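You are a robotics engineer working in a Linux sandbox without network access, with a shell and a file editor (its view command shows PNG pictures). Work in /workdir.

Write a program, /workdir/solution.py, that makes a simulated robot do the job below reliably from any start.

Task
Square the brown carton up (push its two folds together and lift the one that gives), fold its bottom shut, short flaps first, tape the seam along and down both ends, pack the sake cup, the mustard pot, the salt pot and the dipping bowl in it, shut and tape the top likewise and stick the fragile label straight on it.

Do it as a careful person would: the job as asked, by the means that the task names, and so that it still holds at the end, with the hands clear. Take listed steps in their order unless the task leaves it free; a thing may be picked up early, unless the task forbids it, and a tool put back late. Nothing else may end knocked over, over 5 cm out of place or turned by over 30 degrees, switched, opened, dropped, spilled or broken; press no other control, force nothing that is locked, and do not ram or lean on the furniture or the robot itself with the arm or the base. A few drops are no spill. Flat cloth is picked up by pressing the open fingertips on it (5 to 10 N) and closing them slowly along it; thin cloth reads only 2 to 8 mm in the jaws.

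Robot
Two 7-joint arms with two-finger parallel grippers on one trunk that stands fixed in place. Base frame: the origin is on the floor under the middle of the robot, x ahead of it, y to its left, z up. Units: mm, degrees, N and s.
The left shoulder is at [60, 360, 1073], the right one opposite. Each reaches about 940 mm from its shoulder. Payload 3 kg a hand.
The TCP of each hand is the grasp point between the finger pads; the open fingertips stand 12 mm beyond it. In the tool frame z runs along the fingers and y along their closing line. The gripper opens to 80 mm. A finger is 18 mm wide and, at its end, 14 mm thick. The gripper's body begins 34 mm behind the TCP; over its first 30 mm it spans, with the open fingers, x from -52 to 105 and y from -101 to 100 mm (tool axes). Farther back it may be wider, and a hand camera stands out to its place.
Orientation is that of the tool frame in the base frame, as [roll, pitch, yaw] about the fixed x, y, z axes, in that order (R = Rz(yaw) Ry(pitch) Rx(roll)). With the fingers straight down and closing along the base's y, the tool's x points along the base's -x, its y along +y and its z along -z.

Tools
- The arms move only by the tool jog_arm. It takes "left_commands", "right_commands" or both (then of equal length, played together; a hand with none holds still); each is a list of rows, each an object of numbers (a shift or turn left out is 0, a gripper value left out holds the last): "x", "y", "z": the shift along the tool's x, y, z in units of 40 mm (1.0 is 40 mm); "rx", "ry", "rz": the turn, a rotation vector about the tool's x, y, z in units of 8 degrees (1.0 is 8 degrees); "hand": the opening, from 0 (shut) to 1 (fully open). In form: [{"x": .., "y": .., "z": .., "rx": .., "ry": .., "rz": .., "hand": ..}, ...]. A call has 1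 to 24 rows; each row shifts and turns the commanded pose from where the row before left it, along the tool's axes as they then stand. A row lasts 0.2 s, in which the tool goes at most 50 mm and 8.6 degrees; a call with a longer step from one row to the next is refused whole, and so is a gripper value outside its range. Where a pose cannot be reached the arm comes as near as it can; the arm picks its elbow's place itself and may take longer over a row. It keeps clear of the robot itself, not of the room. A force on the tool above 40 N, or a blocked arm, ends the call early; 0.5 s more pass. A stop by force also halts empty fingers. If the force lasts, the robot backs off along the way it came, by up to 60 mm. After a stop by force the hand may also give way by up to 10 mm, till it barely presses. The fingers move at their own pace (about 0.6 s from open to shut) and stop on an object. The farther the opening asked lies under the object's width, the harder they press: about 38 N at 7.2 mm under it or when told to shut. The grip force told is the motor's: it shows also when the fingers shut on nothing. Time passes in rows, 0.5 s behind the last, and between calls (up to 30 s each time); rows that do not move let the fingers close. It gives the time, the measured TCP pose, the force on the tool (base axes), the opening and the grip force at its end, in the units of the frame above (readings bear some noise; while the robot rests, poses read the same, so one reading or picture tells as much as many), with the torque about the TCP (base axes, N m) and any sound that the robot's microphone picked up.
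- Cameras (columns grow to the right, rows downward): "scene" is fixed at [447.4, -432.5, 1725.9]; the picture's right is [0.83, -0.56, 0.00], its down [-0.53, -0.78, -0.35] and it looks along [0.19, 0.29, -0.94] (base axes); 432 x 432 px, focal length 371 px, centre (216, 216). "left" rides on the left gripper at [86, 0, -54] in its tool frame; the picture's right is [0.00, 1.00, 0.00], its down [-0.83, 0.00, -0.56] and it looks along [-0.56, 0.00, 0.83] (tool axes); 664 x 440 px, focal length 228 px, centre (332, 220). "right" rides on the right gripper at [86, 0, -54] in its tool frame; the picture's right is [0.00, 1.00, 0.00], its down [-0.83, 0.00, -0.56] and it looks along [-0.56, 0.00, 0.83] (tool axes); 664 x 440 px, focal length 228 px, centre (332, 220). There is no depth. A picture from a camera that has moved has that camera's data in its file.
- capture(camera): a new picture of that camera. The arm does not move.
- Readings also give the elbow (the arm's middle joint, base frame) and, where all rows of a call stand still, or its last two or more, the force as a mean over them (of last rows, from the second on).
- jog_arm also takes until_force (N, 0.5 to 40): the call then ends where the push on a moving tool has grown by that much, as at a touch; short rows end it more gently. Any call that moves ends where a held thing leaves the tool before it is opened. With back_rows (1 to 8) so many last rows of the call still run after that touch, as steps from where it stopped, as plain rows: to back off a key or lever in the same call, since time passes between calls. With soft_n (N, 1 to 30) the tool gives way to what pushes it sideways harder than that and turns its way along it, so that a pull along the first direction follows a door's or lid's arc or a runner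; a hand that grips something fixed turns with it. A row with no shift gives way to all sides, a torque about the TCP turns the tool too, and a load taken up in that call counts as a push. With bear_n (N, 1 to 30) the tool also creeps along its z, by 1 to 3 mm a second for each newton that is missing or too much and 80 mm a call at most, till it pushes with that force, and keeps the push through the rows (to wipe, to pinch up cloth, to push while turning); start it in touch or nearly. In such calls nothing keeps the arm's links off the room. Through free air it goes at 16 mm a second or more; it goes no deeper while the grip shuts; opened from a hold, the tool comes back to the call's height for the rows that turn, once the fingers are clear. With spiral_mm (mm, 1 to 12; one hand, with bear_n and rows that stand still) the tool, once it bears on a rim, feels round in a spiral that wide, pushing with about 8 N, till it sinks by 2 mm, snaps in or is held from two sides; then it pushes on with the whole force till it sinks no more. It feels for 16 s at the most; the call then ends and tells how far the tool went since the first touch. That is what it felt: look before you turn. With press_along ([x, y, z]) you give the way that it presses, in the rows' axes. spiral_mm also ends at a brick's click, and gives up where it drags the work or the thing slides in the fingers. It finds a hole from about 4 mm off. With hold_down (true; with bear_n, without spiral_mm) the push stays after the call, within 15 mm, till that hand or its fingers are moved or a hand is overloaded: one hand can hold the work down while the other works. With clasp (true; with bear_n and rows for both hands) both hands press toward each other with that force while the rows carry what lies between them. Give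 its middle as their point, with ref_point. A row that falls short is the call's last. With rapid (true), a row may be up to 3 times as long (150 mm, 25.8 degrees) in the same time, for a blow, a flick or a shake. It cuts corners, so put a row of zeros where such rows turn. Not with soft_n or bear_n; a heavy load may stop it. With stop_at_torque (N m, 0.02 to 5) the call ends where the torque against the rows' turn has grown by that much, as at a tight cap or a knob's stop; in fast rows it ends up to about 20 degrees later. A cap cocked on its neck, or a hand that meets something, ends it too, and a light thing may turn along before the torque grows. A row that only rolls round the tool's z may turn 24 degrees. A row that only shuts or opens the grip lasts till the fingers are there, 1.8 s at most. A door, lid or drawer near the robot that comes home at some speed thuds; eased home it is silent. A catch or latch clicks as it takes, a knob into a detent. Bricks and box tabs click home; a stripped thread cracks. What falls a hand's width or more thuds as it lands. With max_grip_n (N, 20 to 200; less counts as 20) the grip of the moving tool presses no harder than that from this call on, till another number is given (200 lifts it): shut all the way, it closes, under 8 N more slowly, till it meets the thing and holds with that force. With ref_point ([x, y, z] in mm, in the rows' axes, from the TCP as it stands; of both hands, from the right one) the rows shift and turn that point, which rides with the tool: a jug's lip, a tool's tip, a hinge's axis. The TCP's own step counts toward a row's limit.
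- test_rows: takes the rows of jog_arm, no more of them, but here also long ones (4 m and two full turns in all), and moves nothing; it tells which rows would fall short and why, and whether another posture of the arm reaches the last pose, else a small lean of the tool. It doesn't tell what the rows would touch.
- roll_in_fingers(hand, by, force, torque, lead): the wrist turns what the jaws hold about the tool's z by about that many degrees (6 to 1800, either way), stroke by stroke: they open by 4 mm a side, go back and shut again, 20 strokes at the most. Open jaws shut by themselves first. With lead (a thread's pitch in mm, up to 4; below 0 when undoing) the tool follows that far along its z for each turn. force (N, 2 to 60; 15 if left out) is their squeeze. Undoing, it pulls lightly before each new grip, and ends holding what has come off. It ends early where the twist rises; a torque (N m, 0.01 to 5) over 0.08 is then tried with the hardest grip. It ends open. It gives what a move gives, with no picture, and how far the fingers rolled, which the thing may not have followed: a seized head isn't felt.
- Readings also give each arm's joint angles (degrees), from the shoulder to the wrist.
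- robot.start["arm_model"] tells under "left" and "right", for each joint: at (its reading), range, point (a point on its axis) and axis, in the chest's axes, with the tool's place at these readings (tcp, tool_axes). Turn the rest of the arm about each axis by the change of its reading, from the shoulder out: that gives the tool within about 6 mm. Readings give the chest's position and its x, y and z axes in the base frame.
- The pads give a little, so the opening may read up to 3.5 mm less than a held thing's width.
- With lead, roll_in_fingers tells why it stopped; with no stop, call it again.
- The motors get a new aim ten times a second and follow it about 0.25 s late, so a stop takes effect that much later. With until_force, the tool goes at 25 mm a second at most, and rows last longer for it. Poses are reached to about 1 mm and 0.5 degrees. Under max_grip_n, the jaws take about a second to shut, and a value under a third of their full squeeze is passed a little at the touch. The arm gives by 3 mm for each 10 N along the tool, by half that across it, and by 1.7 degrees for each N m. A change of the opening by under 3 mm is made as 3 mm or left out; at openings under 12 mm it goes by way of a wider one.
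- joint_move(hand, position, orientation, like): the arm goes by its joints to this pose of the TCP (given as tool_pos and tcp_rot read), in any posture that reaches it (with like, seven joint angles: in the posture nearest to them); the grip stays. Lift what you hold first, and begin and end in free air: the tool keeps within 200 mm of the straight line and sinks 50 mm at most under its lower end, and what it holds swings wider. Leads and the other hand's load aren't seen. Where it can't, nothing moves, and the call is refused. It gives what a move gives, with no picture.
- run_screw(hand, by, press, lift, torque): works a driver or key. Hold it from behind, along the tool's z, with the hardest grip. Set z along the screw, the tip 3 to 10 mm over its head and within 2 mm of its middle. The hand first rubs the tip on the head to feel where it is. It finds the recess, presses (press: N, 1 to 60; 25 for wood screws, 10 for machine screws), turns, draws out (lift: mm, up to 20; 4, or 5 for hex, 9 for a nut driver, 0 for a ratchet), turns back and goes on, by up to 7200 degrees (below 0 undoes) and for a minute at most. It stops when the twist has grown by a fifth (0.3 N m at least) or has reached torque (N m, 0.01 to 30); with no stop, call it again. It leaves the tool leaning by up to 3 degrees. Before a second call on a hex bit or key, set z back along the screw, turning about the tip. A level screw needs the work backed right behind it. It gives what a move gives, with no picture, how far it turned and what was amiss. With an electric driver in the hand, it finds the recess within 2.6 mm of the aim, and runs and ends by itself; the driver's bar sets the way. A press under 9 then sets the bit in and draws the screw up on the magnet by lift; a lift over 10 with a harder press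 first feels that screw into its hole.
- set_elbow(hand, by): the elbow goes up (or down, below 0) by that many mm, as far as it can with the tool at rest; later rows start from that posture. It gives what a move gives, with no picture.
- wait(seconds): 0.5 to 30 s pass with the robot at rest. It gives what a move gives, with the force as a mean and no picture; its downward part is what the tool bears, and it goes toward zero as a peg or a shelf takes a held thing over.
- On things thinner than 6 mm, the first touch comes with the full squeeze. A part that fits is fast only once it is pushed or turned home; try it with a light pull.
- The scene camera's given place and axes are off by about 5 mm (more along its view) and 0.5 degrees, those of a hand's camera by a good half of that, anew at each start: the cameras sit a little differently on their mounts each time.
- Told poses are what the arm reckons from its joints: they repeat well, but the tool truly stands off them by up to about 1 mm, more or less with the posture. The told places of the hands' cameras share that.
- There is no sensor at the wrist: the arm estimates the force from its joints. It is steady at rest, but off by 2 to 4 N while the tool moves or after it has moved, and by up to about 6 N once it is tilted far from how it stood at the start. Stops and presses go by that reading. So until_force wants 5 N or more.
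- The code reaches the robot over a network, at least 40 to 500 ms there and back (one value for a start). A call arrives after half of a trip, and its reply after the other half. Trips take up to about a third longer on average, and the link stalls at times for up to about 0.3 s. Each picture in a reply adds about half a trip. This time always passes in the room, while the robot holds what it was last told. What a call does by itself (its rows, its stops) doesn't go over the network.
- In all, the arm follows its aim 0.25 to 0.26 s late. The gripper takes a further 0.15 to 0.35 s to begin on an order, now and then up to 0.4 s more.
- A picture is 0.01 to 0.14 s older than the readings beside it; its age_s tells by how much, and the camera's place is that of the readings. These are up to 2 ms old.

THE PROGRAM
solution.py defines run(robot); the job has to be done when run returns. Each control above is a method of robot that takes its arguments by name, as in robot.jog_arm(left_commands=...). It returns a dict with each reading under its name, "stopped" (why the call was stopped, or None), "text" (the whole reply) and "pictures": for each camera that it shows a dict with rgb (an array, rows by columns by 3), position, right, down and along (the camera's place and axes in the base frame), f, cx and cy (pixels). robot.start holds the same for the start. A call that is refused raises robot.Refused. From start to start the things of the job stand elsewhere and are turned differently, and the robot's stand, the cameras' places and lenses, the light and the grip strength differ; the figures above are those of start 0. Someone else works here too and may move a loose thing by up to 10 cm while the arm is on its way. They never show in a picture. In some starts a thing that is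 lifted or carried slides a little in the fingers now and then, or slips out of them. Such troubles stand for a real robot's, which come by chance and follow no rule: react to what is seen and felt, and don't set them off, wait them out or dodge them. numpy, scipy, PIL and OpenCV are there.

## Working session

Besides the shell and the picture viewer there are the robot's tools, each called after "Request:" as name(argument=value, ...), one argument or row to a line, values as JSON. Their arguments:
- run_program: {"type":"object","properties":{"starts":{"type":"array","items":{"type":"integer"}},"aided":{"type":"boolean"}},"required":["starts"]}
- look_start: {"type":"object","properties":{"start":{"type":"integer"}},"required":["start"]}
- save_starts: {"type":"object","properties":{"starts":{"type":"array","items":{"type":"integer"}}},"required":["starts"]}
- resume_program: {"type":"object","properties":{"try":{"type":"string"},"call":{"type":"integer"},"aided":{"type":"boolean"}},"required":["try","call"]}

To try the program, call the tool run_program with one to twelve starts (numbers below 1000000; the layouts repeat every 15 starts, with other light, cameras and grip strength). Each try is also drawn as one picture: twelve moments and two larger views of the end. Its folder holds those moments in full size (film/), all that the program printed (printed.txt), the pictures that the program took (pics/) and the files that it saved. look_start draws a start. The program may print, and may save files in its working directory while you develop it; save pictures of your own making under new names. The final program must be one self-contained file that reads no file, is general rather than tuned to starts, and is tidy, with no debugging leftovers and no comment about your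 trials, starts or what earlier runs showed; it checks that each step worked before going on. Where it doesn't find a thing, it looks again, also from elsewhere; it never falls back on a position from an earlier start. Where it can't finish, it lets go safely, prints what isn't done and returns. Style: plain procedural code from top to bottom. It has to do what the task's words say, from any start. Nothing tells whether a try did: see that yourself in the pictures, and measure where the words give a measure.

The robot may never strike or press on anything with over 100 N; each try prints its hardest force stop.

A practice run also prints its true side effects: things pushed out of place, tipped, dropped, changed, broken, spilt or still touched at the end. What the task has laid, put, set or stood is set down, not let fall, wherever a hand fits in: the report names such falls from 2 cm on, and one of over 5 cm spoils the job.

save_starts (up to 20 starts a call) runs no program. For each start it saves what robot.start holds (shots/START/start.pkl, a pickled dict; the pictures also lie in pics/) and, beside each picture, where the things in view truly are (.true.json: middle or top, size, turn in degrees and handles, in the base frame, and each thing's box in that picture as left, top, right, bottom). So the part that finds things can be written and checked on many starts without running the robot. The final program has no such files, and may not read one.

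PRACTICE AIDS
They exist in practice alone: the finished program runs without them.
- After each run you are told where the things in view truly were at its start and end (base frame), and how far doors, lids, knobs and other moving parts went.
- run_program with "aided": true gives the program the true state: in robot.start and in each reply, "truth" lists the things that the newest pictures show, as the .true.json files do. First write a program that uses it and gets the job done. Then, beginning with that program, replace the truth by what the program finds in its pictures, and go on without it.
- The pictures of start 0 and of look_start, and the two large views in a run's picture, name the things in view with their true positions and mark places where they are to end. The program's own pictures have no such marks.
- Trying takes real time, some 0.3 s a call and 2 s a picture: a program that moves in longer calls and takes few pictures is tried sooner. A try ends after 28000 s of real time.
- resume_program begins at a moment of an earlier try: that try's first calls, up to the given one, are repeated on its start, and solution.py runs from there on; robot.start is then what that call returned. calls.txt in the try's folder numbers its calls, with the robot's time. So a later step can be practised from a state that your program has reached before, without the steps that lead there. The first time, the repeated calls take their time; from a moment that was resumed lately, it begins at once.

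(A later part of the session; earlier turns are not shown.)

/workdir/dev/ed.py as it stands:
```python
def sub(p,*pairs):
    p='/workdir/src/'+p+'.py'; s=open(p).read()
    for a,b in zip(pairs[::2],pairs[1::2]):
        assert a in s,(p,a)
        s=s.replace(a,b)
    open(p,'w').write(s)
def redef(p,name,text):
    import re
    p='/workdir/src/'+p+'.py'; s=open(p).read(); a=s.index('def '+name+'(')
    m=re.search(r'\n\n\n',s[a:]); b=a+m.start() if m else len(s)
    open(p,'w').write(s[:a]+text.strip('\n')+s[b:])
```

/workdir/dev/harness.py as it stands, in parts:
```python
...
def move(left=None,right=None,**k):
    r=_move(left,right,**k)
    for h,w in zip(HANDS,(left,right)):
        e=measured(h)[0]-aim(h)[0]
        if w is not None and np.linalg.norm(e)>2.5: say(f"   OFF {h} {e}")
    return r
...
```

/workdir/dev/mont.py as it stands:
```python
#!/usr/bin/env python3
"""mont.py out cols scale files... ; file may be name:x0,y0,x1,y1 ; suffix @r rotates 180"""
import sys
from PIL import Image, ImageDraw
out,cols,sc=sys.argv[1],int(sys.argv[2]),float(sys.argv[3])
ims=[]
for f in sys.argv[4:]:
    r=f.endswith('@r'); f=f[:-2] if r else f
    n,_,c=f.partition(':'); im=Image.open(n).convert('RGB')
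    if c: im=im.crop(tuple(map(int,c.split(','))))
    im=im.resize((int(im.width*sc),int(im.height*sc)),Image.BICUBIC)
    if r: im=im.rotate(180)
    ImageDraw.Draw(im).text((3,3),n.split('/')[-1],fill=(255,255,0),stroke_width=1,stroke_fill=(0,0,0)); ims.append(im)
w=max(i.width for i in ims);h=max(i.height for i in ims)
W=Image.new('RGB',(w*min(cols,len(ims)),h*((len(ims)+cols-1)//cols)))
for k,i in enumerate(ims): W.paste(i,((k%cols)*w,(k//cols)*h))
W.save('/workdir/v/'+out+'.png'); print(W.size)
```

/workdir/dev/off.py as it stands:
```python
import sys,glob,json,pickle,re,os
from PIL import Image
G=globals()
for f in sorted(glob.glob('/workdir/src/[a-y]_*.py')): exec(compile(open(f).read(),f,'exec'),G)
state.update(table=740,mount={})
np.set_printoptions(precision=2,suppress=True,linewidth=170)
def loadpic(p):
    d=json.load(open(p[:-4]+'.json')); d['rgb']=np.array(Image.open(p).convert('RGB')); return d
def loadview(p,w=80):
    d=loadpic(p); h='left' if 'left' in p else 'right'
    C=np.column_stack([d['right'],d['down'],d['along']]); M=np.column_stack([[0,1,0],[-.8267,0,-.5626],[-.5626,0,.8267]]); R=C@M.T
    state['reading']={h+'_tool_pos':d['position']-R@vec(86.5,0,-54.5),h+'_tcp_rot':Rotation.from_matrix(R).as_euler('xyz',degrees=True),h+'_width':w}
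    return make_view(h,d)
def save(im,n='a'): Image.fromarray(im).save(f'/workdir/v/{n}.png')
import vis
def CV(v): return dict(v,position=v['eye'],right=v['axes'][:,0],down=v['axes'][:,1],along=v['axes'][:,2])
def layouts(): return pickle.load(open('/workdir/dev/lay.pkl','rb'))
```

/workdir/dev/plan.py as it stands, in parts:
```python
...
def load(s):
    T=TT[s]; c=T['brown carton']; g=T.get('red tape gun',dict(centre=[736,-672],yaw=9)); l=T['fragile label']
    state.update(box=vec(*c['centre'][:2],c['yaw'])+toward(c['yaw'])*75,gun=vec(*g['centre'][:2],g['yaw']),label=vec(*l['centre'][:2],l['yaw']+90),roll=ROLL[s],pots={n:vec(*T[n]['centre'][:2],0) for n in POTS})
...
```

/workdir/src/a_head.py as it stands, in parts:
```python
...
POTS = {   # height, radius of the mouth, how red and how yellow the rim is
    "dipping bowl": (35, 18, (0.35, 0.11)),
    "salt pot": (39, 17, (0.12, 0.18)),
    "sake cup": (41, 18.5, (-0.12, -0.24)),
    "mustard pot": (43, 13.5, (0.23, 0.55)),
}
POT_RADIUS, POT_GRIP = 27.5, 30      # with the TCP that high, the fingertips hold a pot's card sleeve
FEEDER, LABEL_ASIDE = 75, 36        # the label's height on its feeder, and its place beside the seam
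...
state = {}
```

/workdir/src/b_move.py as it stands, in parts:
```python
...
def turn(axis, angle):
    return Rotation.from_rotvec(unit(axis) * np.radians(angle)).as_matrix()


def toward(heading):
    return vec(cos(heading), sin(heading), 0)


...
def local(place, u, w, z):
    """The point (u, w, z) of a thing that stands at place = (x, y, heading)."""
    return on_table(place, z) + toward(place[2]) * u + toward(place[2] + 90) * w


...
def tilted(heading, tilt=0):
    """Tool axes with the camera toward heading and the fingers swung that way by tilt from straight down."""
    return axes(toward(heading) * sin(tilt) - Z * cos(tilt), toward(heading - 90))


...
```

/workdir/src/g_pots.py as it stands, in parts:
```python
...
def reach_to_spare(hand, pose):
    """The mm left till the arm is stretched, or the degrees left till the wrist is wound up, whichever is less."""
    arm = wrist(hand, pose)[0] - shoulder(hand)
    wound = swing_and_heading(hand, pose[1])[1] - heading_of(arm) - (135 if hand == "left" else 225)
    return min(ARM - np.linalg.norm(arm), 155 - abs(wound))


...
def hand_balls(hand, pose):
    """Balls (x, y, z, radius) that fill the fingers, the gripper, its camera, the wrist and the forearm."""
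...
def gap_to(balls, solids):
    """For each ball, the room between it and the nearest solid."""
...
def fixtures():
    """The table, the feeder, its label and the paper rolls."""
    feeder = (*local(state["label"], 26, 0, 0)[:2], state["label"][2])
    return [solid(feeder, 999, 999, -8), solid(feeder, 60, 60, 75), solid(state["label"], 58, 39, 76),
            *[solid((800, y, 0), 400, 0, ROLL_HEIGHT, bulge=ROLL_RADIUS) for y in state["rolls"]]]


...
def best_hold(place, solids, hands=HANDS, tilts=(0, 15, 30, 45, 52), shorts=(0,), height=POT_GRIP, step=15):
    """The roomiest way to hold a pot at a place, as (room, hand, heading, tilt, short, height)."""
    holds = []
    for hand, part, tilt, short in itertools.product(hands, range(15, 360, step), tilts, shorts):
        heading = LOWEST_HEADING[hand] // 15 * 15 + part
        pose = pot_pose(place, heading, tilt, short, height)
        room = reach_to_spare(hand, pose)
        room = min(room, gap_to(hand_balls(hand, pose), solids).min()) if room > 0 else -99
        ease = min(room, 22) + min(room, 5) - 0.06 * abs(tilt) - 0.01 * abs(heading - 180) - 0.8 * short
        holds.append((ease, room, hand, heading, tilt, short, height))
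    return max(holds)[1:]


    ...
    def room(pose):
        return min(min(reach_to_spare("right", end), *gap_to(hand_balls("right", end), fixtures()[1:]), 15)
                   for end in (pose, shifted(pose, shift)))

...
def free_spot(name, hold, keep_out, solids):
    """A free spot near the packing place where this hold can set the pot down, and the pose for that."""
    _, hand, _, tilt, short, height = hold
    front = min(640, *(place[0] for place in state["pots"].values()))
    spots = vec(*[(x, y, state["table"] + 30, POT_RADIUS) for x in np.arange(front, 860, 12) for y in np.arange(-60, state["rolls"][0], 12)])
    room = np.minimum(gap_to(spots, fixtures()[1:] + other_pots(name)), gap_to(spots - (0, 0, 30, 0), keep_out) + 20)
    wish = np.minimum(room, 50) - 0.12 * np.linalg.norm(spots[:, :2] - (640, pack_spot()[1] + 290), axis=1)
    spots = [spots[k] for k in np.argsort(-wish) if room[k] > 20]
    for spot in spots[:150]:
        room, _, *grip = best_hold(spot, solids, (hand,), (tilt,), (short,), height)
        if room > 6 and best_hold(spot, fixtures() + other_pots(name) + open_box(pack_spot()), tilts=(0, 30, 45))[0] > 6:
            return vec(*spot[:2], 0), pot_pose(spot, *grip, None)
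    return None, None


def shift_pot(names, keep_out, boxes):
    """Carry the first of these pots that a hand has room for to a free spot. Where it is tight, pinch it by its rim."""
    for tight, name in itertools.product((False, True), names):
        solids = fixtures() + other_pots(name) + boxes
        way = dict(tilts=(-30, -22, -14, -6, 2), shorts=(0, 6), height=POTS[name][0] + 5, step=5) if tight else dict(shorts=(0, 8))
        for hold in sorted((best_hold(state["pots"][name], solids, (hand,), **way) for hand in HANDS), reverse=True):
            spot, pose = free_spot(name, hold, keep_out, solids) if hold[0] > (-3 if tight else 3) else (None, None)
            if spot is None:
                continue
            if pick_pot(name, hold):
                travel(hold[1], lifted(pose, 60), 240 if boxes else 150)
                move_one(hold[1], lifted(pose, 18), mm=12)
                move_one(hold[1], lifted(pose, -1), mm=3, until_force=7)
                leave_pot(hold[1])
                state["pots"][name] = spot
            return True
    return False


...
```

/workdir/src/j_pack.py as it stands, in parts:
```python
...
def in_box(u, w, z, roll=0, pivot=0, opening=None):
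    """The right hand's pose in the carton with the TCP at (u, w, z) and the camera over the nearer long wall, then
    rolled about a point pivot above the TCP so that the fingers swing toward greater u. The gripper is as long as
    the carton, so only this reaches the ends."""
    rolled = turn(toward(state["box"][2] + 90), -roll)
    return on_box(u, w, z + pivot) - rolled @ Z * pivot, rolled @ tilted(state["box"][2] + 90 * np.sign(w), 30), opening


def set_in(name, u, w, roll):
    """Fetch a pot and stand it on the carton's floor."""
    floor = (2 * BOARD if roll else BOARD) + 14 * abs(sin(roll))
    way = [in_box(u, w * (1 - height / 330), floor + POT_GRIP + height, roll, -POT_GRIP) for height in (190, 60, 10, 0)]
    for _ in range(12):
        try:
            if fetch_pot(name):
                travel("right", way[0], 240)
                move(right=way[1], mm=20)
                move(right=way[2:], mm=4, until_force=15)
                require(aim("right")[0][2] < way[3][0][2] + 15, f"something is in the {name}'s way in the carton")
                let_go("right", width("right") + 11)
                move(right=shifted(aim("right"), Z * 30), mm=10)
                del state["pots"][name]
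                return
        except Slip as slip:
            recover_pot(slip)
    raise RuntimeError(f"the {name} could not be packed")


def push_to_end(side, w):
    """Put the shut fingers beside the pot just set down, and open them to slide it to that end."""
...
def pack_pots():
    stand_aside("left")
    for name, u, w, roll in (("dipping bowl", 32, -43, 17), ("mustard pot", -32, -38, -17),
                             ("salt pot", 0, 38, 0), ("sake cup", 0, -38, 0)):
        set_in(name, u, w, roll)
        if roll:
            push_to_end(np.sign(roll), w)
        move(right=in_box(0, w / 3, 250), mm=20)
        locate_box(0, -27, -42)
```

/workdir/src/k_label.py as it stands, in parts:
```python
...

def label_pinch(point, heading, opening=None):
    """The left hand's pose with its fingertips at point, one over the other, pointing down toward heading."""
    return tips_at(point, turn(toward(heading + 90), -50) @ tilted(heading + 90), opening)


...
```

```bash
cd /workdir/dev; for s in 1 5; do C=1 N=100 W=140 ./lg 060_start$s "== pack_pots" "== close_top" | grep -E "set_in:9|SLID|find_box" | tail -5; done; python3 - <<'E'
from ed import *
sub('j_pack','''    way = [in_box(u, w * (1 - height / 330), floor + POT_GRIP + height, roll, -POT_GRIP) for height in (190, 60, 10, 0)]''',
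'''    way = [in_box(u, w * (1 - height / 330) if w < 0 else w, floor + POT_GRIP + height, roll, -POT_GRIP) for height in (190, 60, 10, 0)]''','("salt pot", 0, 38, 0), ("sake cup", 0, -38, 0)','("salt pot", 0, 44, 0), ("sake cup", 0, -41, 0)')
E
./build from=060_start4:pack_pots
```

```text
find_box [] -> (([ 680. , -253.6, -95.6]), (0.5955063326346943)) true [ 680.5 -253.5 -96. ]
237 set_in:9 R[-1,0,0]w53 the right forearm leant on something, up to 4 N C[629,-252,792]/88/90 ft=-77 bowl[662,-324,765] must[670,-182,769]
find_box [] -> (([ 705. , -252.1, -91.8]), (0.5701702150052933)) true [ 706. -251. -92.]
252 set_in:9 R[1,0,5]w51 ft=-46 cup[666,-250,764]
find_box [] -> (([ 704.6, -250.2, -91.6]), (0.5629835377710303)) true [ 705.5 -251. -92. ]
find_box [] -> (([ 679.4, -228.9, -96.2]), (0.596381671257708)) true [ 681.5 -228.5 -96. ]
247 set_in:9 R[0,0,2]w53 the right forearm leant on something, up to 5 N C[630,-226,792]/88/90 ft=-76 bowl[667,-299,765] must[680,-148,769] 
find_box [] -> (([ 704.9, -227.7, -93.4]), (0.5938796656625207)) true [ 706.5 -226.5 -93. ]
262 set_in:9 R[-3,-1,9]w50 cup[670,-224,768]t4 salt[720,-234,768]t31
find_box [] -> (([ 705.5, -227.3, -93.1]), (0.5822739283849547)) true [ 706.5 -226.5 -93. ]
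resume 060_start4 call 175
built 1380
```

```bash
cd /workdir/dev; python3 - <<'E'
from ed import *
sub('j_pack','''def set_in(name, u, w, roll):
    """Fetch a pot and stand it on the carton's floor."""''','''def set_in(name, u, across, roll):
    """Fetch a pot and stand it on the carton's floor; across gives w at three heights on its way down."""''',
'''    way = [in_box(u, w * (1 - height / 330) if w < 0 else w, floor + POT_GRIP + height, roll, -POT_GRIP) for height in (190, 60, 10, 0)]''',
'''    way = [in_box(u, w, floor + POT_GRIP + height, roll, -POT_GRIP) for w, height in zip(across, (190, 45, 0))]''',
'''way[1], mm=20)''','''way[1], mm=15)''','way[2:], mm=4','way[2], mm=4','way[3][0][2]','way[2][0][2]',
'''    for name, u, w, roll in (("dipping bowl", 32, -43, 17), ("mustard pot", -32, -38, -17),
                             ("salt pot", 0, 44, 0), ("sake cup", 0, -41, 0)):
        set_in(name, u, w, roll)
        if roll:
            push_to_end(np.sign(roll), w)
        move(right=in_box(0, w / 3, 250), mm=20)''','''    for name, u, across, roll in (("dipping bowl", 32, (-18, -37, -43), 17), ("mustard pot", -32, (-16, -33, -38), -17),
                                  ("salt pot", 0, (25, 44, 26), 0), ("sake cup", 0, (-18, -37, -41), 0)):
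        set_in(name, u, across, roll)
        if roll:
            push_to_end(np.sign(roll), across[-1])
        move(right=in_box(0, across[0], 250), mm=20)''')
E
./build from=060_start5:pack_pots
```

```text
resume 060_start5 call 166
built 1380
```

```bash
cd /workdir/dev; ./build
```

```text
built 1380
```

Request:
run_program(
  starts=[0,5,7,10,12],
  aided=true,
)

```text
start 0: the program ran to its end; ended at 516 s after 177 calls; force stops 0; side effects: pk carton back bottom is still touched; pk carton front bottom is still touched; picture: runs/061_start0/film.png
truly, at the start (base frame, mm): brown carton middle [759.0, -274.0, 742.0], turned -83.0 degrees; sake cup middle [710.0, 59.0, 760.0], turned 129.0 degrees; brown carton inside top [715.0, -280.0, 818.0], turned -83.0 degrees; mustard pot middle [655.0, 155.0, 761.0], turned -132.0 degrees; salt pot middle [787.0, -99.0, 759.0], turned -110.0 degrees; dipping bowl middle [639.0, -90.0, 757.0], turned -165.0 degrees; fragile label middle [831.0, 96.0, 815.0], turned -88.0 degrees; brown carton left bottom flap middle [671.0, -255.0, 748.0], turned to 0.0 degrees (shut 90.0, open 0.0); brown carton front bottom flap middle [671.0, -285.0, 742.0], turned to 0.0 degrees (shut 90.0, open 0.0); brown carton back bottom flap middle [689.0, -434.0, 751.0], turned to 0.0 degrees (shut 90.0, open 0.0); brown carton left wall middle [755.0, -244.0, 748.0], turned to 2.0 degrees (shut 90.0, open 0.0); label feeder middle [857.0, 97.0, 777.0], turned -88.0 degrees; brown carton back wall middle [777.0, -423.0, 751.0], turned to 178.0 degrees (shut 90.0, open 0.0); brown carton left top flap middle [839.0, -234.0, 748.0], turned to 0.0 degrees (shut 90.0, open 0.0)
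truly, at the end (base frame, mm): brown carton middle [648.0, -256.0, 866.0], turned -21.0 degrees; brown carton inside top [675.0, -184.0, 911.0], turned -21.0 degrees; fragile label middle [831.0, 96.0, 815.0], turned -88.0 degrees; brown carton left bottom flap middle [613.0, -163.0, 914.0], turned to 89.4 degrees (shut 90.0, open 0.0); brown carton front bottom flap middle [661.0, -221.0, 924.0], turned to 79.9 degrees (shut 90.0, open 0.0); red tape gun middle [883.0, -602.0, 769.0], turned -2.0 degrees; brown carton back bottom flap middle [695.0, -150.0, 924.0], turned to 80.0 degrees (shut 90.0, open 0.0); brown carton left wall middle [578.0, -148.0, 866.0], turned to 87.5 degrees (shut 90.0, open 0.0); brown carton back wall middle [708.0, -115.0, 866.0], turned to 92.5 degrees (shut 90.0, open 0.0); brown carton right bottom flap middle [743.0, -208.0, 914.0], turned to 89.4 degrees (shut 90.0, open 0.0); brown carton left top flap middle [578.0, -148.0, 782.0], turned to 0.0 degrees (shut 90.0, open 0.0); brown carton front top flap middle [649.0, -255.0, 778.0], turned to 1.1 degrees (shut 90.0, open 0.0); brown carton back top flap middle [708.0, -115.0, 778.0], turned to 0.4 degrees (shut 90.0, open 0.0); brown carton right top flap middle [778.0, -223.0, 782.0], turned to -0.0 degrees (shut 90.0, open 0.0); scrap crock middle [1170.0, -600.0, 824.0], turned -90.0 degrees; carton leaflet middle [1041.0, -236.0, 873.0], turned -88.0 degrees
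truly, parts that move: brown carton left bottom flap turns from 90 (shut) to 0 (open) degrees: 0 at the start, 0 to 145.8 on the way, 89.4 at the end; brown carton front bottom flap turns from 90 (shut) to 0 (open) degrees: 0 at the start, 0 to 90.3 on the way, 79.9 at the end; brown carton back bottom flap turns from 90 (shut) to 0 (open) degrees: 0 at the start, -0.9 to 90.3 on the way, 80 at the end; brown carton left wall turns from 90 (shut) to 0 (open) degrees: 2 at the start, 2 to 134.5 on the way, 87.5 at the end; brown carton back wall turns from 90 (shut) to 0 (open) degrees: 178 at the start, 45.5 to 178 on the way, 92.5 at the end; brown carton left top flap turns from 90 (shut) to 0 (open) degrees: 0 at the start, 0 to 0 on the way, 0 at the end; brown carton back top flap turns from 90 (shut) to 0 (open) degrees: 0 at the start, 0 to 0.9 on the way, 0.4 at the end; brown carton front top flap turns from 90 (shut) to 0 (open) degrees: 0 at the start, 0 to 1.2 on the way, 1.1 at the end
FAILED in tape_bottom 174 RuntimeError('the tape gun could not be picked up')

start 5: the program ran to its end; ended at 996 s after 340 calls; force stops 0; side effects: none; picture: runs/061_start5/film.png
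truly, at the start (base frame, mm): brown carton middle [692.0, -90.0, 742.0], turned -97.0 degrees; sake cup middle [624.0, 100.0, 760.0], turned -112.0 degrees; brown carton inside top [648.0, -84.0, 818.0], turned -97.0 degrees; mustard pot middle [709.0, 166.0, 761.0], turned 99.0 degrees; salt pot middle [779.0, 75.0, 759.0], turned -42.0 degrees; dipping bowl middle [614.0, 308.0, 757.0], turned 28.0 degrees; fragile label middle [894.0, 219.0, 815.0], turned -106.0 degrees; brown carton back bottom flap middle [586.0, -228.0, 751.0], turned to 0.0 degrees (shut 90.0, open 0.0); brown carton back wall middle [674.0, -239.0, 751.0], turned to 178.0 degrees (shut 90.0, open 0.0); brown carton front bottom flap middle [604.0, -79.0, 742.0], turned to 0.0 degrees (shut 90.0, open 0.0); brown carton left bottom flap middle [611.0, -50.0, 748.0], turned to 0.0 degrees (shut 90.0, open 0.0); brown carton left wall middle [696.0, -60.0, 748.0], turned to 2.0 degrees (shut 90.0, open 0.0); brown carton back top flap middle [763.0, -249.0, 751.0], turned to 0.0 degrees (shut 90.0, open 0.0); brown carton front top flap middle [780.0, -100.0, 742.0], turned to 0.0 degrees (shut 90.0, open 0.0); brown carton left top flap middle [780.0, -70.0, 748.0], turned to 0.0 degrees (shut 90.0, open 0.0); red tape gun middle [771.0, -445.0, 769.0], turned 19.0 degrees
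truly, at the end (base frame, mm): brown carton middle [652.0, -251.0, 792.0], turned 160.0 degrees; fragile label middle [894.0, 219.0, 815.0], turned -106.0 degrees; label feeder middle [919.0, 212.0, 777.0], turned -106.0 degrees; string crock middle [1170.0, 200.0, 814.0], turned -90.0 degrees; brown carton back wall middle [699.0, -105.0, 792.0], turned to 92.5 degrees (shut 90.0, open 0.0); brown carton front top flap middle [665.0, -215.0, 843.0], turned to 90.2 degrees (shut 90.0, open 0.0); brown carton right top flap middle [612.0, -153.0, 839.0], turned to 90.0 degrees (shut 90.0, open 0.0); brown carton back top flap middle [686.0, -140.0, 843.0], turned to 90.3 degrees (shut 90.0, open 0.0); brown carton back bottom flap middle [686.0, -140.0, 742.0], turned to 90.0 degrees (shut 90.0, open 0.0); brown carton left top flap middle [740.0, -203.0, 839.0], turned to 90.0 degrees (shut 90.0, open 0.0); brown carton right wall middle [575.0, -141.0, 792.0], turned to 87.5 degrees (shut 90.0, open 0.0); red tape gun middle [771.0, -442.0, 769.0], turned 19.0 degrees
truly, parts that move: brown carton back bottom flap turns from 90 (shut) to 0 (open) degrees: 0 at the start, -0.8 to 90.3 on the way, 90 at the end; brown carton back wall turns from 90 (shut) to 0 (open) degrees: 178 at the start, 45.3 to 178 on the way, 92.5 at the end; brown carton front bottom flap turns from 90 (shut) to 0 (open) degrees: 0 at the start, -0.3 to 90.3 on the way, 90 at the end; brown carton left bottom flap turns from 90 (shut) to 0 (open) degrees: 0 at the start, 0 to 145.9 on the way, 89.7 at the end; brown carton left wall turns from 90 (shut) to 0 (open) degrees: 2 at the start, 2 to 134.7 on the way, 87.5 at the end; brown carton back top flap turns from 90 (shut) to 0 (open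) degrees: 0 at the start, -88.1 to 90.3 on the way, 90.3 at the end; brown carton front top flap turns from 90 (shut) to 0 (open) degrees: 0 at the start, -89.6 to 90.5 on the way, 90.2 at the end; brown carton left top flap turns from 90 (shut) to 0 (open) degrees: 0 at the start, -59.2 to 126.1 on the way, 90 at the end
FAILED in stick_label 337 RuntimeError('stopped in row 9 (left hand): the arm was blocked (hand on something outside); the commanded pose is now the measured one')

start 7: the program ran to its end; ended at 1105 s after 393 calls; force stops 0; side effects: none; picture: runs/061_start7/film.png
truly, at the start (base frame, mm): sake cup middle [678.0, -4.0, 760.0], turned 106.0 degrees; brown carton inside top [663.0, -311.0, 818.0], turned -67.0 degrees; mustard pot middle [596.0, 170.0, 761.0], turned -150.0 degrees; salt pot middle [910.0, -175.0, 759.0], turned -180.0 degrees; dipping bowl middle [777.0, 128.0, 757.0], turned -15.0 degrees; fragile label middle [865.0, 55.0, 815.0], turned -95.0 degrees; brown carton left bottom flap middle [614.0, -299.0, 748.0], turned to 0.0 degrees (shut 90.0, open 0.0); brown carton front bottom flap middle [622.0, -329.0, 742.0], turned to 0.0 degrees (shut 90.0, open 0.0); brown carton back bottom flap middle [680.0, -467.0, 751.0], turned to 0.0 degrees (shut 90.0, open 0.0); brown carton left wall middle [692.0, -267.0, 748.0], turned to 2.0 degrees (shut 90.0, open 0.0); brown carton right bottom flap middle [695.0, -493.0, 744.0], turned to -0.0 degrees (shut 90.0, open 0.0); brown carton back wall middle [762.0, -433.0, 751.0], turned to 178.0 degrees (shut 90.0, open 0.0); brown carton left top flap middle [771.0, -234.0, 748.0], turned to 0.0 degrees (shut 90.0, open 0.0); brown carton front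 top flap middle [786.0, -260.0, 742.0], turned to 0.0 degrees (shut 90.0, open 0.0)
truly, at the end (base frame, mm): brown carton middle [655.0, -252.0, 792.0], turned 160.0 degrees; fragile label middle [865.0, 55.0, 815.0], turned -95.0 degrees; brown carton back top flap middle [690.0, -142.0, 843.0], turned to 90.3 degrees (shut 90.0, open 0.0); brown carton back wall middle [703.0, -106.0, 792.0], turned to 92.4 degrees (shut 90.0, open 0.0); label feeder middle [891.0, 53.0, 777.0], turned -95.0 degrees; brown carton right top flap middle [615.0, -154.0, 839.0], turned to 89.9 degrees (shut 90.0, open 0.0); brown carton left top flap middle [743.0, -204.0, 839.0], turned to 89.9 degrees (shut 90.0, open 0.0); brown carton front top flap middle [669.0, -217.0, 843.0], turned to 90.2 degrees (shut 90.0, open 0.0); brown carton right wall middle [579.0, -142.0, 792.0], turned to 87.6 degrees (shut 90.0, open 0.0)
truly, parts that move: brown carton left bottom flap turns from 90 (shut) to 0 (open) degrees: 0 at the start, 0 to 146.5 on the way, 89.7 at the end; brown carton front bottom flap turns from 90 (shut) to 0 (open) degrees: 0 at the start, 0 to 90.3 on the way, 90 at the end; brown carton back bottom flap turns from 90 (shut) to 0 (open) degrees: 0 at the start, -1.1 to 90.3 on the way, 90 at the end; brown carton left wall turns from 90 (shut) to 0 (open) degrees: 2 at the start, 2 to 134.6 on the way, 87.6 at the end; brown carton right bottom flap turns from 90 (shut) to 0 (open) degrees: -0 at the start, -0 to 147.7 on the way, 89.7 at the end; brown carton back wall turns from 90 (shut) to 0 (open) degrees: 178 at the start, 45.4 to 178 on the way, 92.4 at the end; brown carton left top flap turns from 90 (shut) to 0 (open) degrees: 0 at the start,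 -59.5 to 129 on the way, 89.9 at the end; brown carton front top flap turns from 90 (shut) to 0 (open) degrees: 0 at the start, -89.7 to 90.5 on the way, 90.2 at the end
FAILED in stick_label 390 RuntimeError('a pose is out of reach')

start 10: the program ran to its end; ended at 396 s after 183 calls; force stops 0; side effects: none; picture: runs/061_start10/film.png
truly, at the start (base frame, mm): brown carton middle [758.0, -144.0, 742.0], turned -90.0 degrees; sake cup middle [721.0, 102.0, 760.0], turned 0.0 degrees; brown carton inside top [713.0, -144.0, 818.0], turned -90.0 degrees; mustard pot middle [783.0, 21.0, 761.0], turned 158.0 degrees; salt pot middle [767.0, 193.0, 759.0], turned 63.0 degrees; dipping bowl middle [639.0, 199.0, 757.0], turned 67.0 degrees; fragile label middle [898.0, 83.0, 815.0], turned -98.0 degrees; brown carton back bottom flap middle [668.0, -294.0, 751.0], turned to 0.0 degrees (shut 90.0, open 0.0); brown carton back wall middle [756.0, -294.0, 751.0], turned to 178.0 degrees (shut 90.0, open 0.0); brown carton front bottom flap middle [669.0, -144.0, 742.0], turned to 0.0 degrees (shut 90.0, open 0.0); brown carton left bottom flap middle [673.0, -114.0, 748.0], turned to 0.0 degrees (shut 90.0, open 0.0); brown carton left wall middle [758.0, -114.0, 748.0], turned to 2.0 degrees (shut 90.0, open 0.0); brown carton back top flap middle [845.0, -295.0, 751.0], turned to 0.0 degrees (shut 90.0, open 0.0)
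truly, at the end (base frame, mm): sake cup middle [746.0, 84.0, 760.0], turned 0.0 degrees; brown carton inside top [713.0, -144.0, 818.0], turned -90.0 degrees; mustard pot middle [641.0, 72.0, 761.0], turned -6.0 degrees; salt pot middle [769.0, 201.0, 759.0], turned 52.0 degrees; dipping bowl middle [689.0, 157.0, 757.0], turned 23.0 degrees; fragile label middle [898.0, 83.0, 815.0], turned -98.0 degrees; label feeder middle [924.0, 80.0, 777.0], turned -98.0 degrees; brown carton left bottom flap middle [673.0, -114.0, 748.0], turned to 0.0 degrees (shut 90.0, open 0.0); brown carton left wall middle [758.0, -114.0, 748.0], turned to 2.0 degrees (shut 90.0, open 0.0); brown carton front bottom flap middle [669.0, -144.0, 742.0], turned to 0.0 degrees (shut 90.0, open 0.0); brown carton left top flap middle [843.0, -115.0, 748.0], turned to 0.0 degrees (shut 90.0, open 0.0); brown carton front top flap middle [846.0, -145.0, 742.0], turned to 0.0 degrees (shut 90.0, open 0.0); brown carton right bottom flap middle [671.0, -324.0, 744.0], turned to -0.0 degrees (shut 90.0, open 0.0); brown carton back bottom flap middle [668.0, -294.0, 751.0], turned to 0.0 degrees (shut 90.0, open 0.0); brown carton back wall middle [756.0, -294.0, 751.0], turned to 178.0 degrees (shut 90.0, open 0.0)
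truly, parts that move: brown carton back bottom flap turns from 90 (shut) to 0 (open) degrees: 0 at the start, 0 to 0 on the way, 0 at the end; brown carton back wall turns from 90 (shut) to 0 (open) degrees: 178 at the start, 178 to 178 on the way, 178 at the end; brown carton front bottom flap turns from 90 (shut) to 0 (open) degrees: 0 at the start, 0 to 0 on the way, 0 at the end; brown carton left bottom flap turns from 90 (shut) to 0 (open) degrees: 0 at the start, 0 to 0 on the way, 0 at the end; brown carton left wall turns from 90 (shut) to 0 (open) degrees: 2 at the start, 2 to 2 on the way, 2 at the end; brown carton back top flap turns from 90 (shut) to 0 (open) degrees: 0 at the start, 0 to 0 on the way, 0 at the end; brown carton front top flap turns from 90 (shut) to 0 (open) degrees: 0 at the start, 0 to 0 on the way, 0 at the end; brown carton left top flap turns from 90 (shut) to 0 (open) degrees: 0 at the start, 0 to 0 on the way, 0 at the end
FAILED in make_room 180 RuntimeError("the pots could not be moved out of the carton's way")

start 12: the program ran to its end; ended at 1048 s after 354 calls; force stops 1, the hardest at 40 N; side effects: none; picture: runs/061_start12/film.png
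truly, at the start (base frame, mm): brown carton middle [736.0, -35.0, 742.0], turned -82.0 degrees; sake cup middle [728.0, 129.0, 760.0], turned 131.0 degrees; brown carton inside top [692.0, -41.0, 818.0], turned -82.0 degrees; mustard pot middle [748.0, 405.0, 761.0], turned -166.0 degrees; salt pot middle [661.0, 399.0, 759.0], turned -73.0 degrees; dipping bowl middle [656.0, 264.0, 757.0], turned 8.0 degrees; fragile label middle [873.0, 322.0, 815.0], turned -120.0 degrees; brown carton back bottom flap middle [668.0, -196.0, 751.0], turned to 0.0 degrees (shut 90.0, open 0.0); brown carton front bottom flap middle [648.0, -47.0, 742.0], turned to 0.0 degrees (shut 90.0, open 0.0); brown carton left bottom flap middle [648.0, -17.0, 748.0], turned to 0.0 degrees (shut 90.0, open 0.0); brown carton back wall middle [756.0, -184.0, 751.0], turned to 178.0 degrees (shut 90.0, open 0.0); brown carton left wall middle [732.0, -5.0, 748.0], turned to 2.0 degrees (shut 90.0, open 0.0); brown carton back top flap middle [844.0, -172.0, 751.0], turned to 0.0 degrees (shut 90.0, open 0.0); brown carton front top flap middle [824.0, -23.0, 742.0], turned to 0.0 degrees (shut 90.0, open 0.0); brown carton left top flap middle [816.0, 6.0, 748.0], turned to 0.0 degrees (shut 90.0, open 0.0)
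truly, at the end (base frame, mm): brown carton middle [653.0, -252.0, 792.0], turned 160.0 degrees; fragile label middle [873.0, 322.0, 815.0], turned -120.0 degrees; label feeder middle [895.0, 309.0, 777.0], turned -120.0 degrees; string crock middle [1170.0, 300.0, 814.0], turned -90.0 degrees; brown carton front top flap middle [666.0, -216.0, 843.0], turned to 90.2 degrees (shut 90.0, open 0.0); brown carton right top flap middle [613.0, -154.0, 839.0], turned to 90.0 degrees (shut 90.0, open 0.0); brown carton right wall middle [576.0, -142.0, 792.0], turned to 87.9 degrees (shut 90.0, open 0.0); brown carton left top flap middle [741.0, -203.0, 839.0], turned to 90.0 degrees (shut 90.0, open 0.0); brown carton back top flap middle [688.0, -141.0, 843.0], turned to 90.3 degrees (shut 90.0, open 0.0); red tape gun middle [784.0, -418.0, 769.0], turned -9.0 degrees
truly, parts that move: brown carton back bottom flap turns from 90 (shut) to 0 (open) degrees: 0 at the start, -1.4 to 90.3 on the way, 90 at the end; brown carton front bottom flap turns from 90 (shut) to 0 (open) degrees: 0 at the start, -0.1 to 90.3 on the way, 90 at the end; brown carton left bottom flap turns from 90 (shut) to 0 (open) degrees: 0 at the start, 0 to 144.3 on the way, 89.7 at the end; brown carton back wall turns from 90 (shut) to 0 (open) degrees: 178 at the start, 45.7 to 178 on the way, 92.1 at the end; brown carton left wall turns from 90 (shut) to 0 (open) degrees: 2 at the start, 2 to 134.3 on the way, 87.9 at the end; brown carton back top flap turns from 90 (shut) to 0 (open) degrees: 0 at the start, -87.2 to 90.3 on the way, 90.3 at the end; brown carton front top flap turns from 90 (shut) to 0 (open) degrees: 0 at the start, -88.9 to 90.5 on the way, 90.2 at the end; brown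 carton left top flap turns from 90 (shut) to 0 (open) degrees: 0 at the start, -59.8 to 123.9 on the way, 90 at the end
FAILED in stick_label 351 RuntimeError('stopped in row 7 (left hand): the force on the tool passed its limit at 40 N (the readings are from after the stop); the commanded pose is now the measured one')
```

```bash
cd /workdir; N=9 dev/lg 061_start0 "== tape_bottom"; for s in 5 7 12; do W=200 dev/lg 061_start$s "== stick_label" | grep -v "cap "; done; for s in 5 7 12; do C=1 N=100 W=170 dev/lg 061_start$s "== pack_pots" "== close_top" | grep -E "set_in:9|SLID" | tail -2; done; python3 dev/mont.py a 3 1 $(ls runs/061_start5/pics/*scene.png | tail -1) $(ls runs/061_start12/pics/*scene.png | tail -1) runs/061_start10/pics/000_scene.png
```

```text
== tape_bottom 112
113 look_from:1 R[0,-1,1]w80
find_gun [] -> [ 893.8 -602.7 -2.9]
115 drag:8 R[-2,1,-2]w40
116 drag:8 R[-3,-1,-1]w40
117 drag:9 R[-4,-1,1]w40 TOUCH11 bb=88 fb=88
118 drag:10 R[-2,-1,6]w40 gun[890,-603,769]/-3
OFF right [-0.4 0.1 3.3]
119 drag:11 R[-4,-1,0]w40
== stick_label 332
334 locate_label:2 L[-1,-1,-1]w80
find_label [] -> [894. 218.8 -16.5]
336 peel_label:2 L[-2,1,0]w36
337 peel_label:3 L[-2,0,0]w36 the left wrist leant on something, up to 18 N stopped in row 9 (left hand): the arm was blocked (hand on something outside)
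run:1374 stick_label:1247 peel_label:1221 move:1351 move:190 require:120
== stick_label 388
390 locate_label:2 L[1,-1,4]w80 left hand out of reach, row 10 (row 10: the arm is stretched; short by 20.0 mm and 0.0 degrees)
run:1374 stick_label:1247 peel_label:1219 locate_label:1210 travel:627 move_one:199 move:1351 move:190 require:120
== stick_label 346
348 locate_label:2 L[-2,0,2]w80
find_label [] -> [872.5 323.2 -29.6]
350 peel_label:2 L[2,-11,12]w38
351 peel_label:3 L[-2,0,2]w38 stopped in row 7 (left hand): the force on the tool passed its limit at 40 N ; the commanded
run:1374 stick_label:1247 peel_label:1221 move:1351 move:190 require:120
242 set_in:9 R[2,0,0]w54 the right forearm leant on something, up to 4 N C[612,-228,792]/85/90 ft=-80 bowl[641,-303,765] must[653,-151,769] salt[706,-232,763]t1
257 set_in:9 R[0,0,3]w50 ft=-49 cup[648,-227,766]t1
258 set_in:9 R[-1,1,2]w53 the right forearm leant on something, up to 4 N C[613,-254,792]/87/90 ft=-78 bowl[646,-328,765] must[661,-177,769] salt[706,-257,765]
273 set_in:9 R[-1,3,2]w49 ft=-47 cup[649,-253,764]
254 set_in:9 R[1,1,1]w53 C[610,-204,792]/90/90 ft=-79 bowl[648,-276,765] must[645,-124,769] salt[704,-202,763]
272 set_in:9 R[0,0,2]w49 ft=-50 cup[645,-200,765]
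(1296, 432)
```

View /workdir/v/a.png

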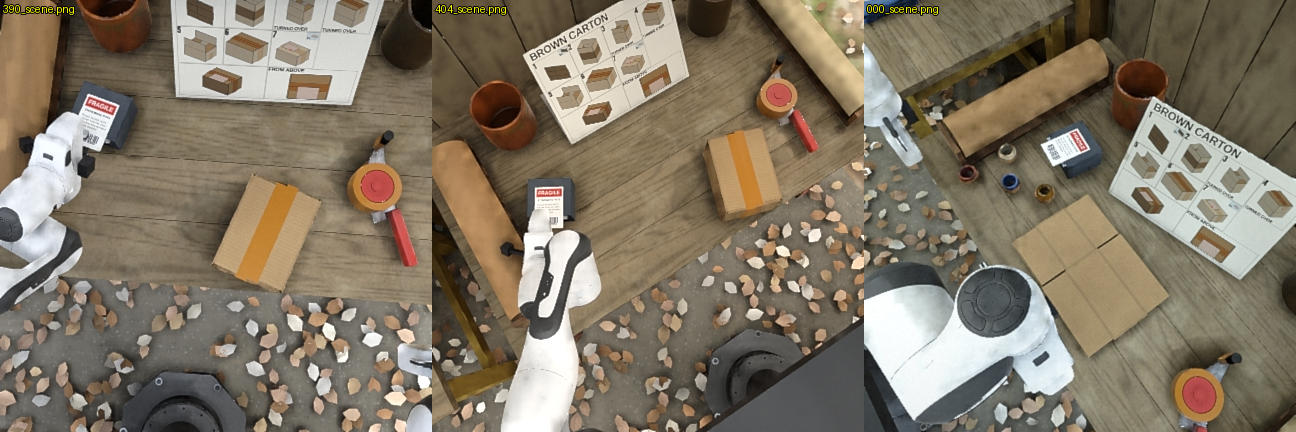

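```bash
cd /workdir/dev; N=400 W=120 ./lg 061_start10 "== make_room" | grep -E "find_pot|shift_pot:12|left the|TOUCH|False" | head -24; cat plan.py
```

```text
find_pot ['mustard pot'] -> [782.8 20.2 0. ]
24 shift_pot:12 L[-2,-1,2]w54 TOUCH7 must[641,72,761]
find_pot ['sake cup'] -> [722.2 100.8 0. ]
34 shift_pot:12 L[-3,0,3]w50 cup[746,84,760]
find_pot ['salt pot'] -> [765.8 191.2 0. ]
41 pick_pot:14 L[-1,1,1]w19 stopped in row 3 (left hand): the held thing left the tool salt[767,194,759]
find_pot ['dipping bowl'] -> [638.2 197. 0. ]
find_pot ['salt pot'] -> [765. 192.8 0. ]
find_pot ['sake cup'] -> [745.5 83.5 0. ]
find_pot ['mustard pot'] -> [640.8 71.2 0. ]
find_pot ['salt pot'] -> [765. 191.5 0. ]
56 pick_pot:14 L[-2,-1,-1]w18 stopped in row 3 (left hand): the held thing left the tool salt[766,196,759]
find_pot ['dipping bowl'] -> [638.2 197.5 0. ]
find_pot ['salt pot'] -> [764.8 194.8 0. ]
find_pot ['sake cup'] -> [745.2 83.8 0. ]
find_pot ['mustard pot'] -> [640.8 71.2 0. ]
find_pot ['salt pot'] -> [765.2 193.5 0. ]
71 pick_pot:14 L[-3,0,-2]w21 stopped in row 2 (left hand): the held thing left the tool
find_pot ['dipping bowl'] -> [638.2 197. 0. ]
find_pot ['salt pot'] -> [766. 196.5 0. ]
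find_pot ['sake cup'] -> [745.2 83.8 0. ]
find_pot ['mustard pot'] -> [641.2 71.2 0. ]
find_pot ['salt pot'] -> [766.8 196.8 0. ]
86 pick_pot:14 L[-1,0,0]w19 stopped in row 3 (left hand): the held thing left the tool salt[768,199,759]
from off import *
import time,types
TT=pickle.load(open('truth.pkl','rb')); ROLL=[289,289,386,438,488,387,337,240,288,337,288,288,488,438,288]
state['robot']=types.SimpleNamespace(start=pickle.load(open('/workdir/shots/0/start.pkl','rb')))
def load(s):
    T=TT[s]; c=T['brown carton']; g=T.get('red tape gun',dict(centre=[736,-672],yaw=9)); l=T['fragile label']
    state.update(box=vec(*c['centre'][:2],c['yaw'])+toward(c['yaw'])*75,gun=vec(*g['centre'][:2],g['yaw']),label=vec(*l['centre'][:2],l['yaw']+90),roll=ROLL[s],pots={n:vec(*T[n]['centre'][:2],0) for n in POTS})
out=[]
def pick(name,hold): out.append(f"{name[:3]}({state['pots'][name][0]:.0f},{state['pots'][name][1]:.0f}){hold[1][0].upper()}{hold[2]}/{hold[3]}{'^' if hold[5]>30 else ''}{'s' if hold[4] else ''}:{hold[0]:.0f}"); return True
G.update(pick_pot=pick,travel=lambda *a,**k:0,move_one=lambda *a,**k:0,let_go=lambda *a:0,aim=lambda h:(Z,tilted(180),0),width=lambda h:50)
def sim():
    out.clear()
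    try:
        clear_pots(carton_way()); out.append('|'); state['box']=pack_spot()
        for n in ('dipping bowl','mustard pot','salt pot','sake cup'): require(any(fetch_pot(n) for _ in range(8)),'loop'); del state['pots'][n]; out[-1]+='*'
        return True
    except RuntimeError as e: out.append('!!! '+str(e))
if __name__=='__main__':
    for s in range(15):
        load(s); t=time.time(); d=np.linalg.norm(within_reach(state['box'])-state['box']); sim(); print(s,f'drag{d:.0f}',*out,f'{time.time()-t:.0f}s')
```

```bash
cd /workdir/dev; N=400 W=120 ./lg 061_start10 "^36 " "^41 "; N=400 W=120 ./lg 061_start10 "^90 " | grep -E "shift_pot:12|left the|pick_pot:13"; python3 - <<'E'
s=open('plan.py').read()
s=s.replace("roll=ROLL[s],","rolls=(ROLL[s],ROLL[s]-1090),")
open('plan.py','w').write(s)
E
python3 plan.py
```

```text
36 leave_pot:2 L[-1,0,1]w70
37 pick_pot:5 L[-1,0,0]w80 croc[1170,100,814]/-90
find_pot ['salt pot'] -> [765.8 191.2 0. ]
39 pick_pot:12 L[-2,1,0]w70
40 pick_pot:13 L[-2,0,2]w42 salt[766,194,759]
41 pick_pot:14 L[-1,1,1]w19 stopped in row 3 (left hand): the held thing left the tool salt[767,194,759]
100 pick_pot:13 L[-1,-1,3]w41 salt[769,199,759]
101 pick_pot:14 L[-2,0,0]w23 stopped in row 3 (left hand): the held thing left the tool salt[769,200,759]
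115 pick_pot:13 L[0,-1,4]w41 salt[770,200,759]
116 pick_pot:14 L[-1,1,0]w35 stopped in row 3 (left hand): the held thing left the tool salt[769,201,759]
133 pick_pot:13 L[-2,1,0]w54 bowl[638,199,757]
137 shift_pot:12 L[-3,0,1]w54 bowl[698,168,757]
144 pick_pot:13 L[0,-1,0]w54 bowl[699,168,757]
148 shift_pot:12 L[-2,0,4]w54 bowl[689,157,757]
154 pick_pot:13 L[-1,0,0]w54 bowl[688,157,757]
158 shift_pot:12 L[-2,0,3]w54 bowl[689,157,757]
164 pick_pot:13 L[-2,-2,2]w54 bowl[690,157,757]
168 shift_pot:12 L[-2,-1,1]w54 bowl[688,157,757]
174 pick_pot:13 L[-2,-1,1]w54
178 shift_pot:12 L[0,0,2]w54 bowl[689,157,757]
0 drag101 dip(639,-90)R180/0:24 sal(787,-99)L-15/45:25 | dip(639,12)R360/30:24* mus(655,155)R120/30:13* sal(759,-12)R105/0:7 sal(640,144)R120/30:14* sak(710,59)R330/30:24* 1s
1 drag0 dip(888,-37)R375/45s:10 sal(687,32)R180/0:24 mus(776,181)L265/-6^:6 | dip(655,144)R120/30:7* mus(763,144)R390/30:6* sal(703,60)R315/30:21* sak(595,59)R180/30:25* 2s
2 drag0 dip(766,90)R360/30:25 sal(733,301)L75/45s:8 | dip(660,120)R360/30:21* mus(576,194)R135/30:25* sal(768,132)R390/30:14* sak(866,35)L0/52:21 sak(640,48)R150/30:25* 1s
3 drag0 | dip(762,151)R390/30:8* mus(667,344)L255/-22^:8 mus(640,24)R150/30:25* sal(657,258)R390/30:14* sak(661,130)R315/30:22* 1s
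4 drag0 sal(793,163)L75/30:25 dip(798,399)L250/-14^s:0 | dip(691,216)R390/30:9* mus(771,281)L0/30:13 mus(643,120)R315/30:25* sal(667,300)L180/0:24 sal(643,120)R315/30:25* sak(583,235)R345/30:25* 2s
5 drag0 sal(779,75)L180/0:24 sak(624,100)R165/0:23 | dip(614,308)L260/-22^:-2 dip(734,60)R315/30:16* mus(709,166)R360/30:11* sal(614,204)R360/30:19* sak(638,108)R135/30:25* 2s
6 drag26 sal(788,3)R360/15:24 mus(887,-34)R375/45s:10 dip(788,239)L275/-14^:2 | dip(640,180)R390/30:17* mus(784,60)R375/30:25* sal(664,72)R135/30:25* sak(798,165)L15/30s:19 sak(640,36)R150/30:25* 2s
7 drag52 sal(910,-175)R360/45:20 sak(678,-4)R180/0:24 dip(777,128)L270/2^:-0 mus(596,170)R265/-22^s:-0 | dip(668,120)R120/30:4* mus(764,-12)R345/30:5* sal(596,60)R270/30:25* sak(704,36)R300/30:25* 4s
8 drag57 sak(710,-36)R180/0:24 | dip(596,74)R135/30:22* mus(730,153)L240/0:13 mus(744,132)R390/30:16* sal(636,178)L105/45:25 sal(636,120)R390/30:21* sak(704,36)R300/30:25* 1s
9 drag35 sak(662,43)R180/0:24 | dip(790,51)R360/30:24* mus(629,248)L90/45:12 mus(737,36)R375/30:19* sal(759,186)L45/45:23 sal(736,36)R375/30:19* sak(641,84)R135/30:25* 1s
10 drag42 mus(783,21)L-15/15:18 sak(721,102)L180/0:22 sal(767,193)L255/-14^s:10 | dip(639,199)L105/45:6 dip(723,0)R300/30:11* mus(639,72)R330/30:25* sal(723,168)L255/0:9 sal(640,36)R315/30:25* sak(747,84)R345/30:25* 4s
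11 drag66 mus(824,-88)R360/15:12 | dip(711,185)L75/45:4 dip(640,168)R120/30:9* mus(760,96)R360/30:18* sal(781,-2)R330/30:21* sak(650,71)R135/30:25* 1s
12 drag0 sak(728,129)R360/30:25 mus(748,405)L280/-22^:5 | dip(656,264)R390/30:11* mus(640,156)R330/30:25* sal(661,399)L90/52:17 sal(640,84)R330/30:25* sak(724,180)R390/30:19* 2s
13 drag0 | dip(649,121)R330/30:22* mus(718,243)L180/0:24 mus(637,36)R150/30:25* sal(894,91)L0/52:15 sal(637,36)R150/30:25* sak(625,235)R360/30:25* 1s
14 drag83 sak(676,-17)R180/0:23 mus(789,-9)R360/15:24 | dip(722,70)R345/30:13* mus(640,144)R120/30:16* sal(754,163)L45/52:16 sal(676,132)R390/30:17* sak(640,24)R165/30:24* 1s
```

```bash
cd /workdir/dev; python3 - <<'E'
from ed import *
sub('g_pots','shorts=(0, 6), height=POTS[name][0] + 5','shorts=(0, 3), height=POTS[name][0] + 4','- 0.8 * short','- 1.2 * short',
'''    spots = [spots[k] for k in np.argsort(-wish) if room[k] > 20]''','''    spots = [spots[k] for k in np.argsort(-wish) if room[k] > 20 and np.linalg.norm(spots[k, :2] - state["pots"][name][:2]) > 25]''')
redef('k_label','label_pinch','''def label_pinch(point, heading, swing, opening=None):
    """The left hand's pose with its fingertips at point, one over the other, pointing down toward heading,
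    and the wrist swung to the right in the plane of the pads."""
    R = turn(toward(heading + 90), -50) @ tilted(heading + 90)
    return point - R[:, 2] * 12, turn(R[:, 1], swing) @ R, opening
''')
E
python3 - <<'E'
from plan import *
import kin
for s in range(15):
    load(s); p=state['label']; o=[]
    for sw in (0,10,20,30,40):
        P=[label_pinch(local(p,u,0,FEEDER+z),p[2],sw,36) for u,z in ((-66,3),(-44,8))]
        B=[hand_balls('left',x) for x in P]
        o.append(f"{min(gap_to(b[:-4],fixtures()[3:]).min() for b in B):.0f},{min(gap_to(b[-4:],fixtures()[3:]).min() for b in B):.0f},r{reach_to_spare('left',P[1]):.0f}")
    print(s,p,ROLL[s],*o)
E
python3 plan.py | grep -E '\^|!!' | sed 's/|.*\* /| /'
```

```text
0 [831.  96.   2.] 289 30,52,r134 45,70,r129 62,87,r115 80,105,r93 99,124,r66
1 [903. 106. -15.] 289 -9,13,r80 4,23,r79 18,45,r76 33,59,r68 49,75,r54
2 [887. 215. -18.] 386 -22,25,r101 -9,21,r106 4,29,r111 19,51,r116 34,70,r108
3 [864. 264.  24.] 438 57,114,r132 76,137,r117 95,159,r96 115,179,r68 120,198,r36
4 [860. 280.   0.] 488 39,86,r116 54,100,r122 71,127,r129 89,149,r137 108,168,r119
5 [894. 219. -16.] 387 -22,25,r103 -9,22,r108 5,33,r112 20,57,r109 35,75,r101
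6 [897. 153. -17.] 337 -11,22,r97 2,23,r97 15,40,r96 30,62,r91 46,76,r80
7 [865.  55.  -5.] 240 9,26,r96 23,47,r91 39,63,r80 56,78,r62 74,94,r38
8 [909.  89.   9.] 288 49,66,r58 66,87,r46 84,109,r28 103,131,r3 122,152,r-27
9 [888. 140.   9.] 337 47,73,r94 64,94,r84 82,115,r68 101,136,r45 120,157,r16
10 [898.  83.  -8.] 288 21,37,r77 35,52,r74 50,69,r66 67,87,r53 84,105,r32
11 [899.  46.  -1.] 288 70,63,r60 84,83,r53 100,105,r39 118,126,r19 137,148,r-7
12 [873. 322. -30.] 488 -33,33,r78 -22,38,r85 -11,33,r90 -0,19,r94 11,25,r99
13 [862. 282.   9.] 438 10,58,r126 27,85,r133 46,114,r135 64,133,r118 83,151,r94
14 [892.  91. -19.] 288 -3,17,r86 9,22,r85 22,42,r84 37,55,r77 52,71,r65
1 drag0 dip(888,-37)R375/45s:10 sal(687,32)R180/0:24 mus(776,181)L265/-6^:6 | 2s
2 drag0 dip(766,90)R360/30:25 sal(733,301)L265/-30^:9 | 2s
3 drag0 | 1s
4 drag0 sal(793,163)L75/30:25 dip(798,399)L255/-14^:-3 | 2s
5 drag0 sal(779,75)L180/0:24 sak(624,100)R165/0:23 | 2s
6 drag26 sal(788,3)R360/15:24 mus(887,-34)R375/45s:10 dip(788,239)L275/-14^:2 | 2s
7 drag52 sal(910,-175)R360/45:20 sak(678,-4)R180/0:24 dip(777,128)L270/2^:-1 dip(668,120)R285/0:9 sal(596,60)R210/0:24 sal(596,24)R180/0:24 sal(596,60)R210/0:24 sal(596,24)R180/0:24 sal(596,60)R210/0:24 sal(596,24)R180/0:24 sal(596,60)R210/0:24 sal(596,24)R180/0:24 sal(596,60)R210/0:24 sal(596,24)R180/0:24 !!! the pots could not be moved out of the carton's way 19s
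10 drag42 mus(783,21)L-15/15:18 sak(721,102)L180/0:22 sal(767,193)L255/-14^:5 | 4s
12 drag0 sak(728,129)R360/30:25 mus(748,405)L280/-22^:5 | 2s
```

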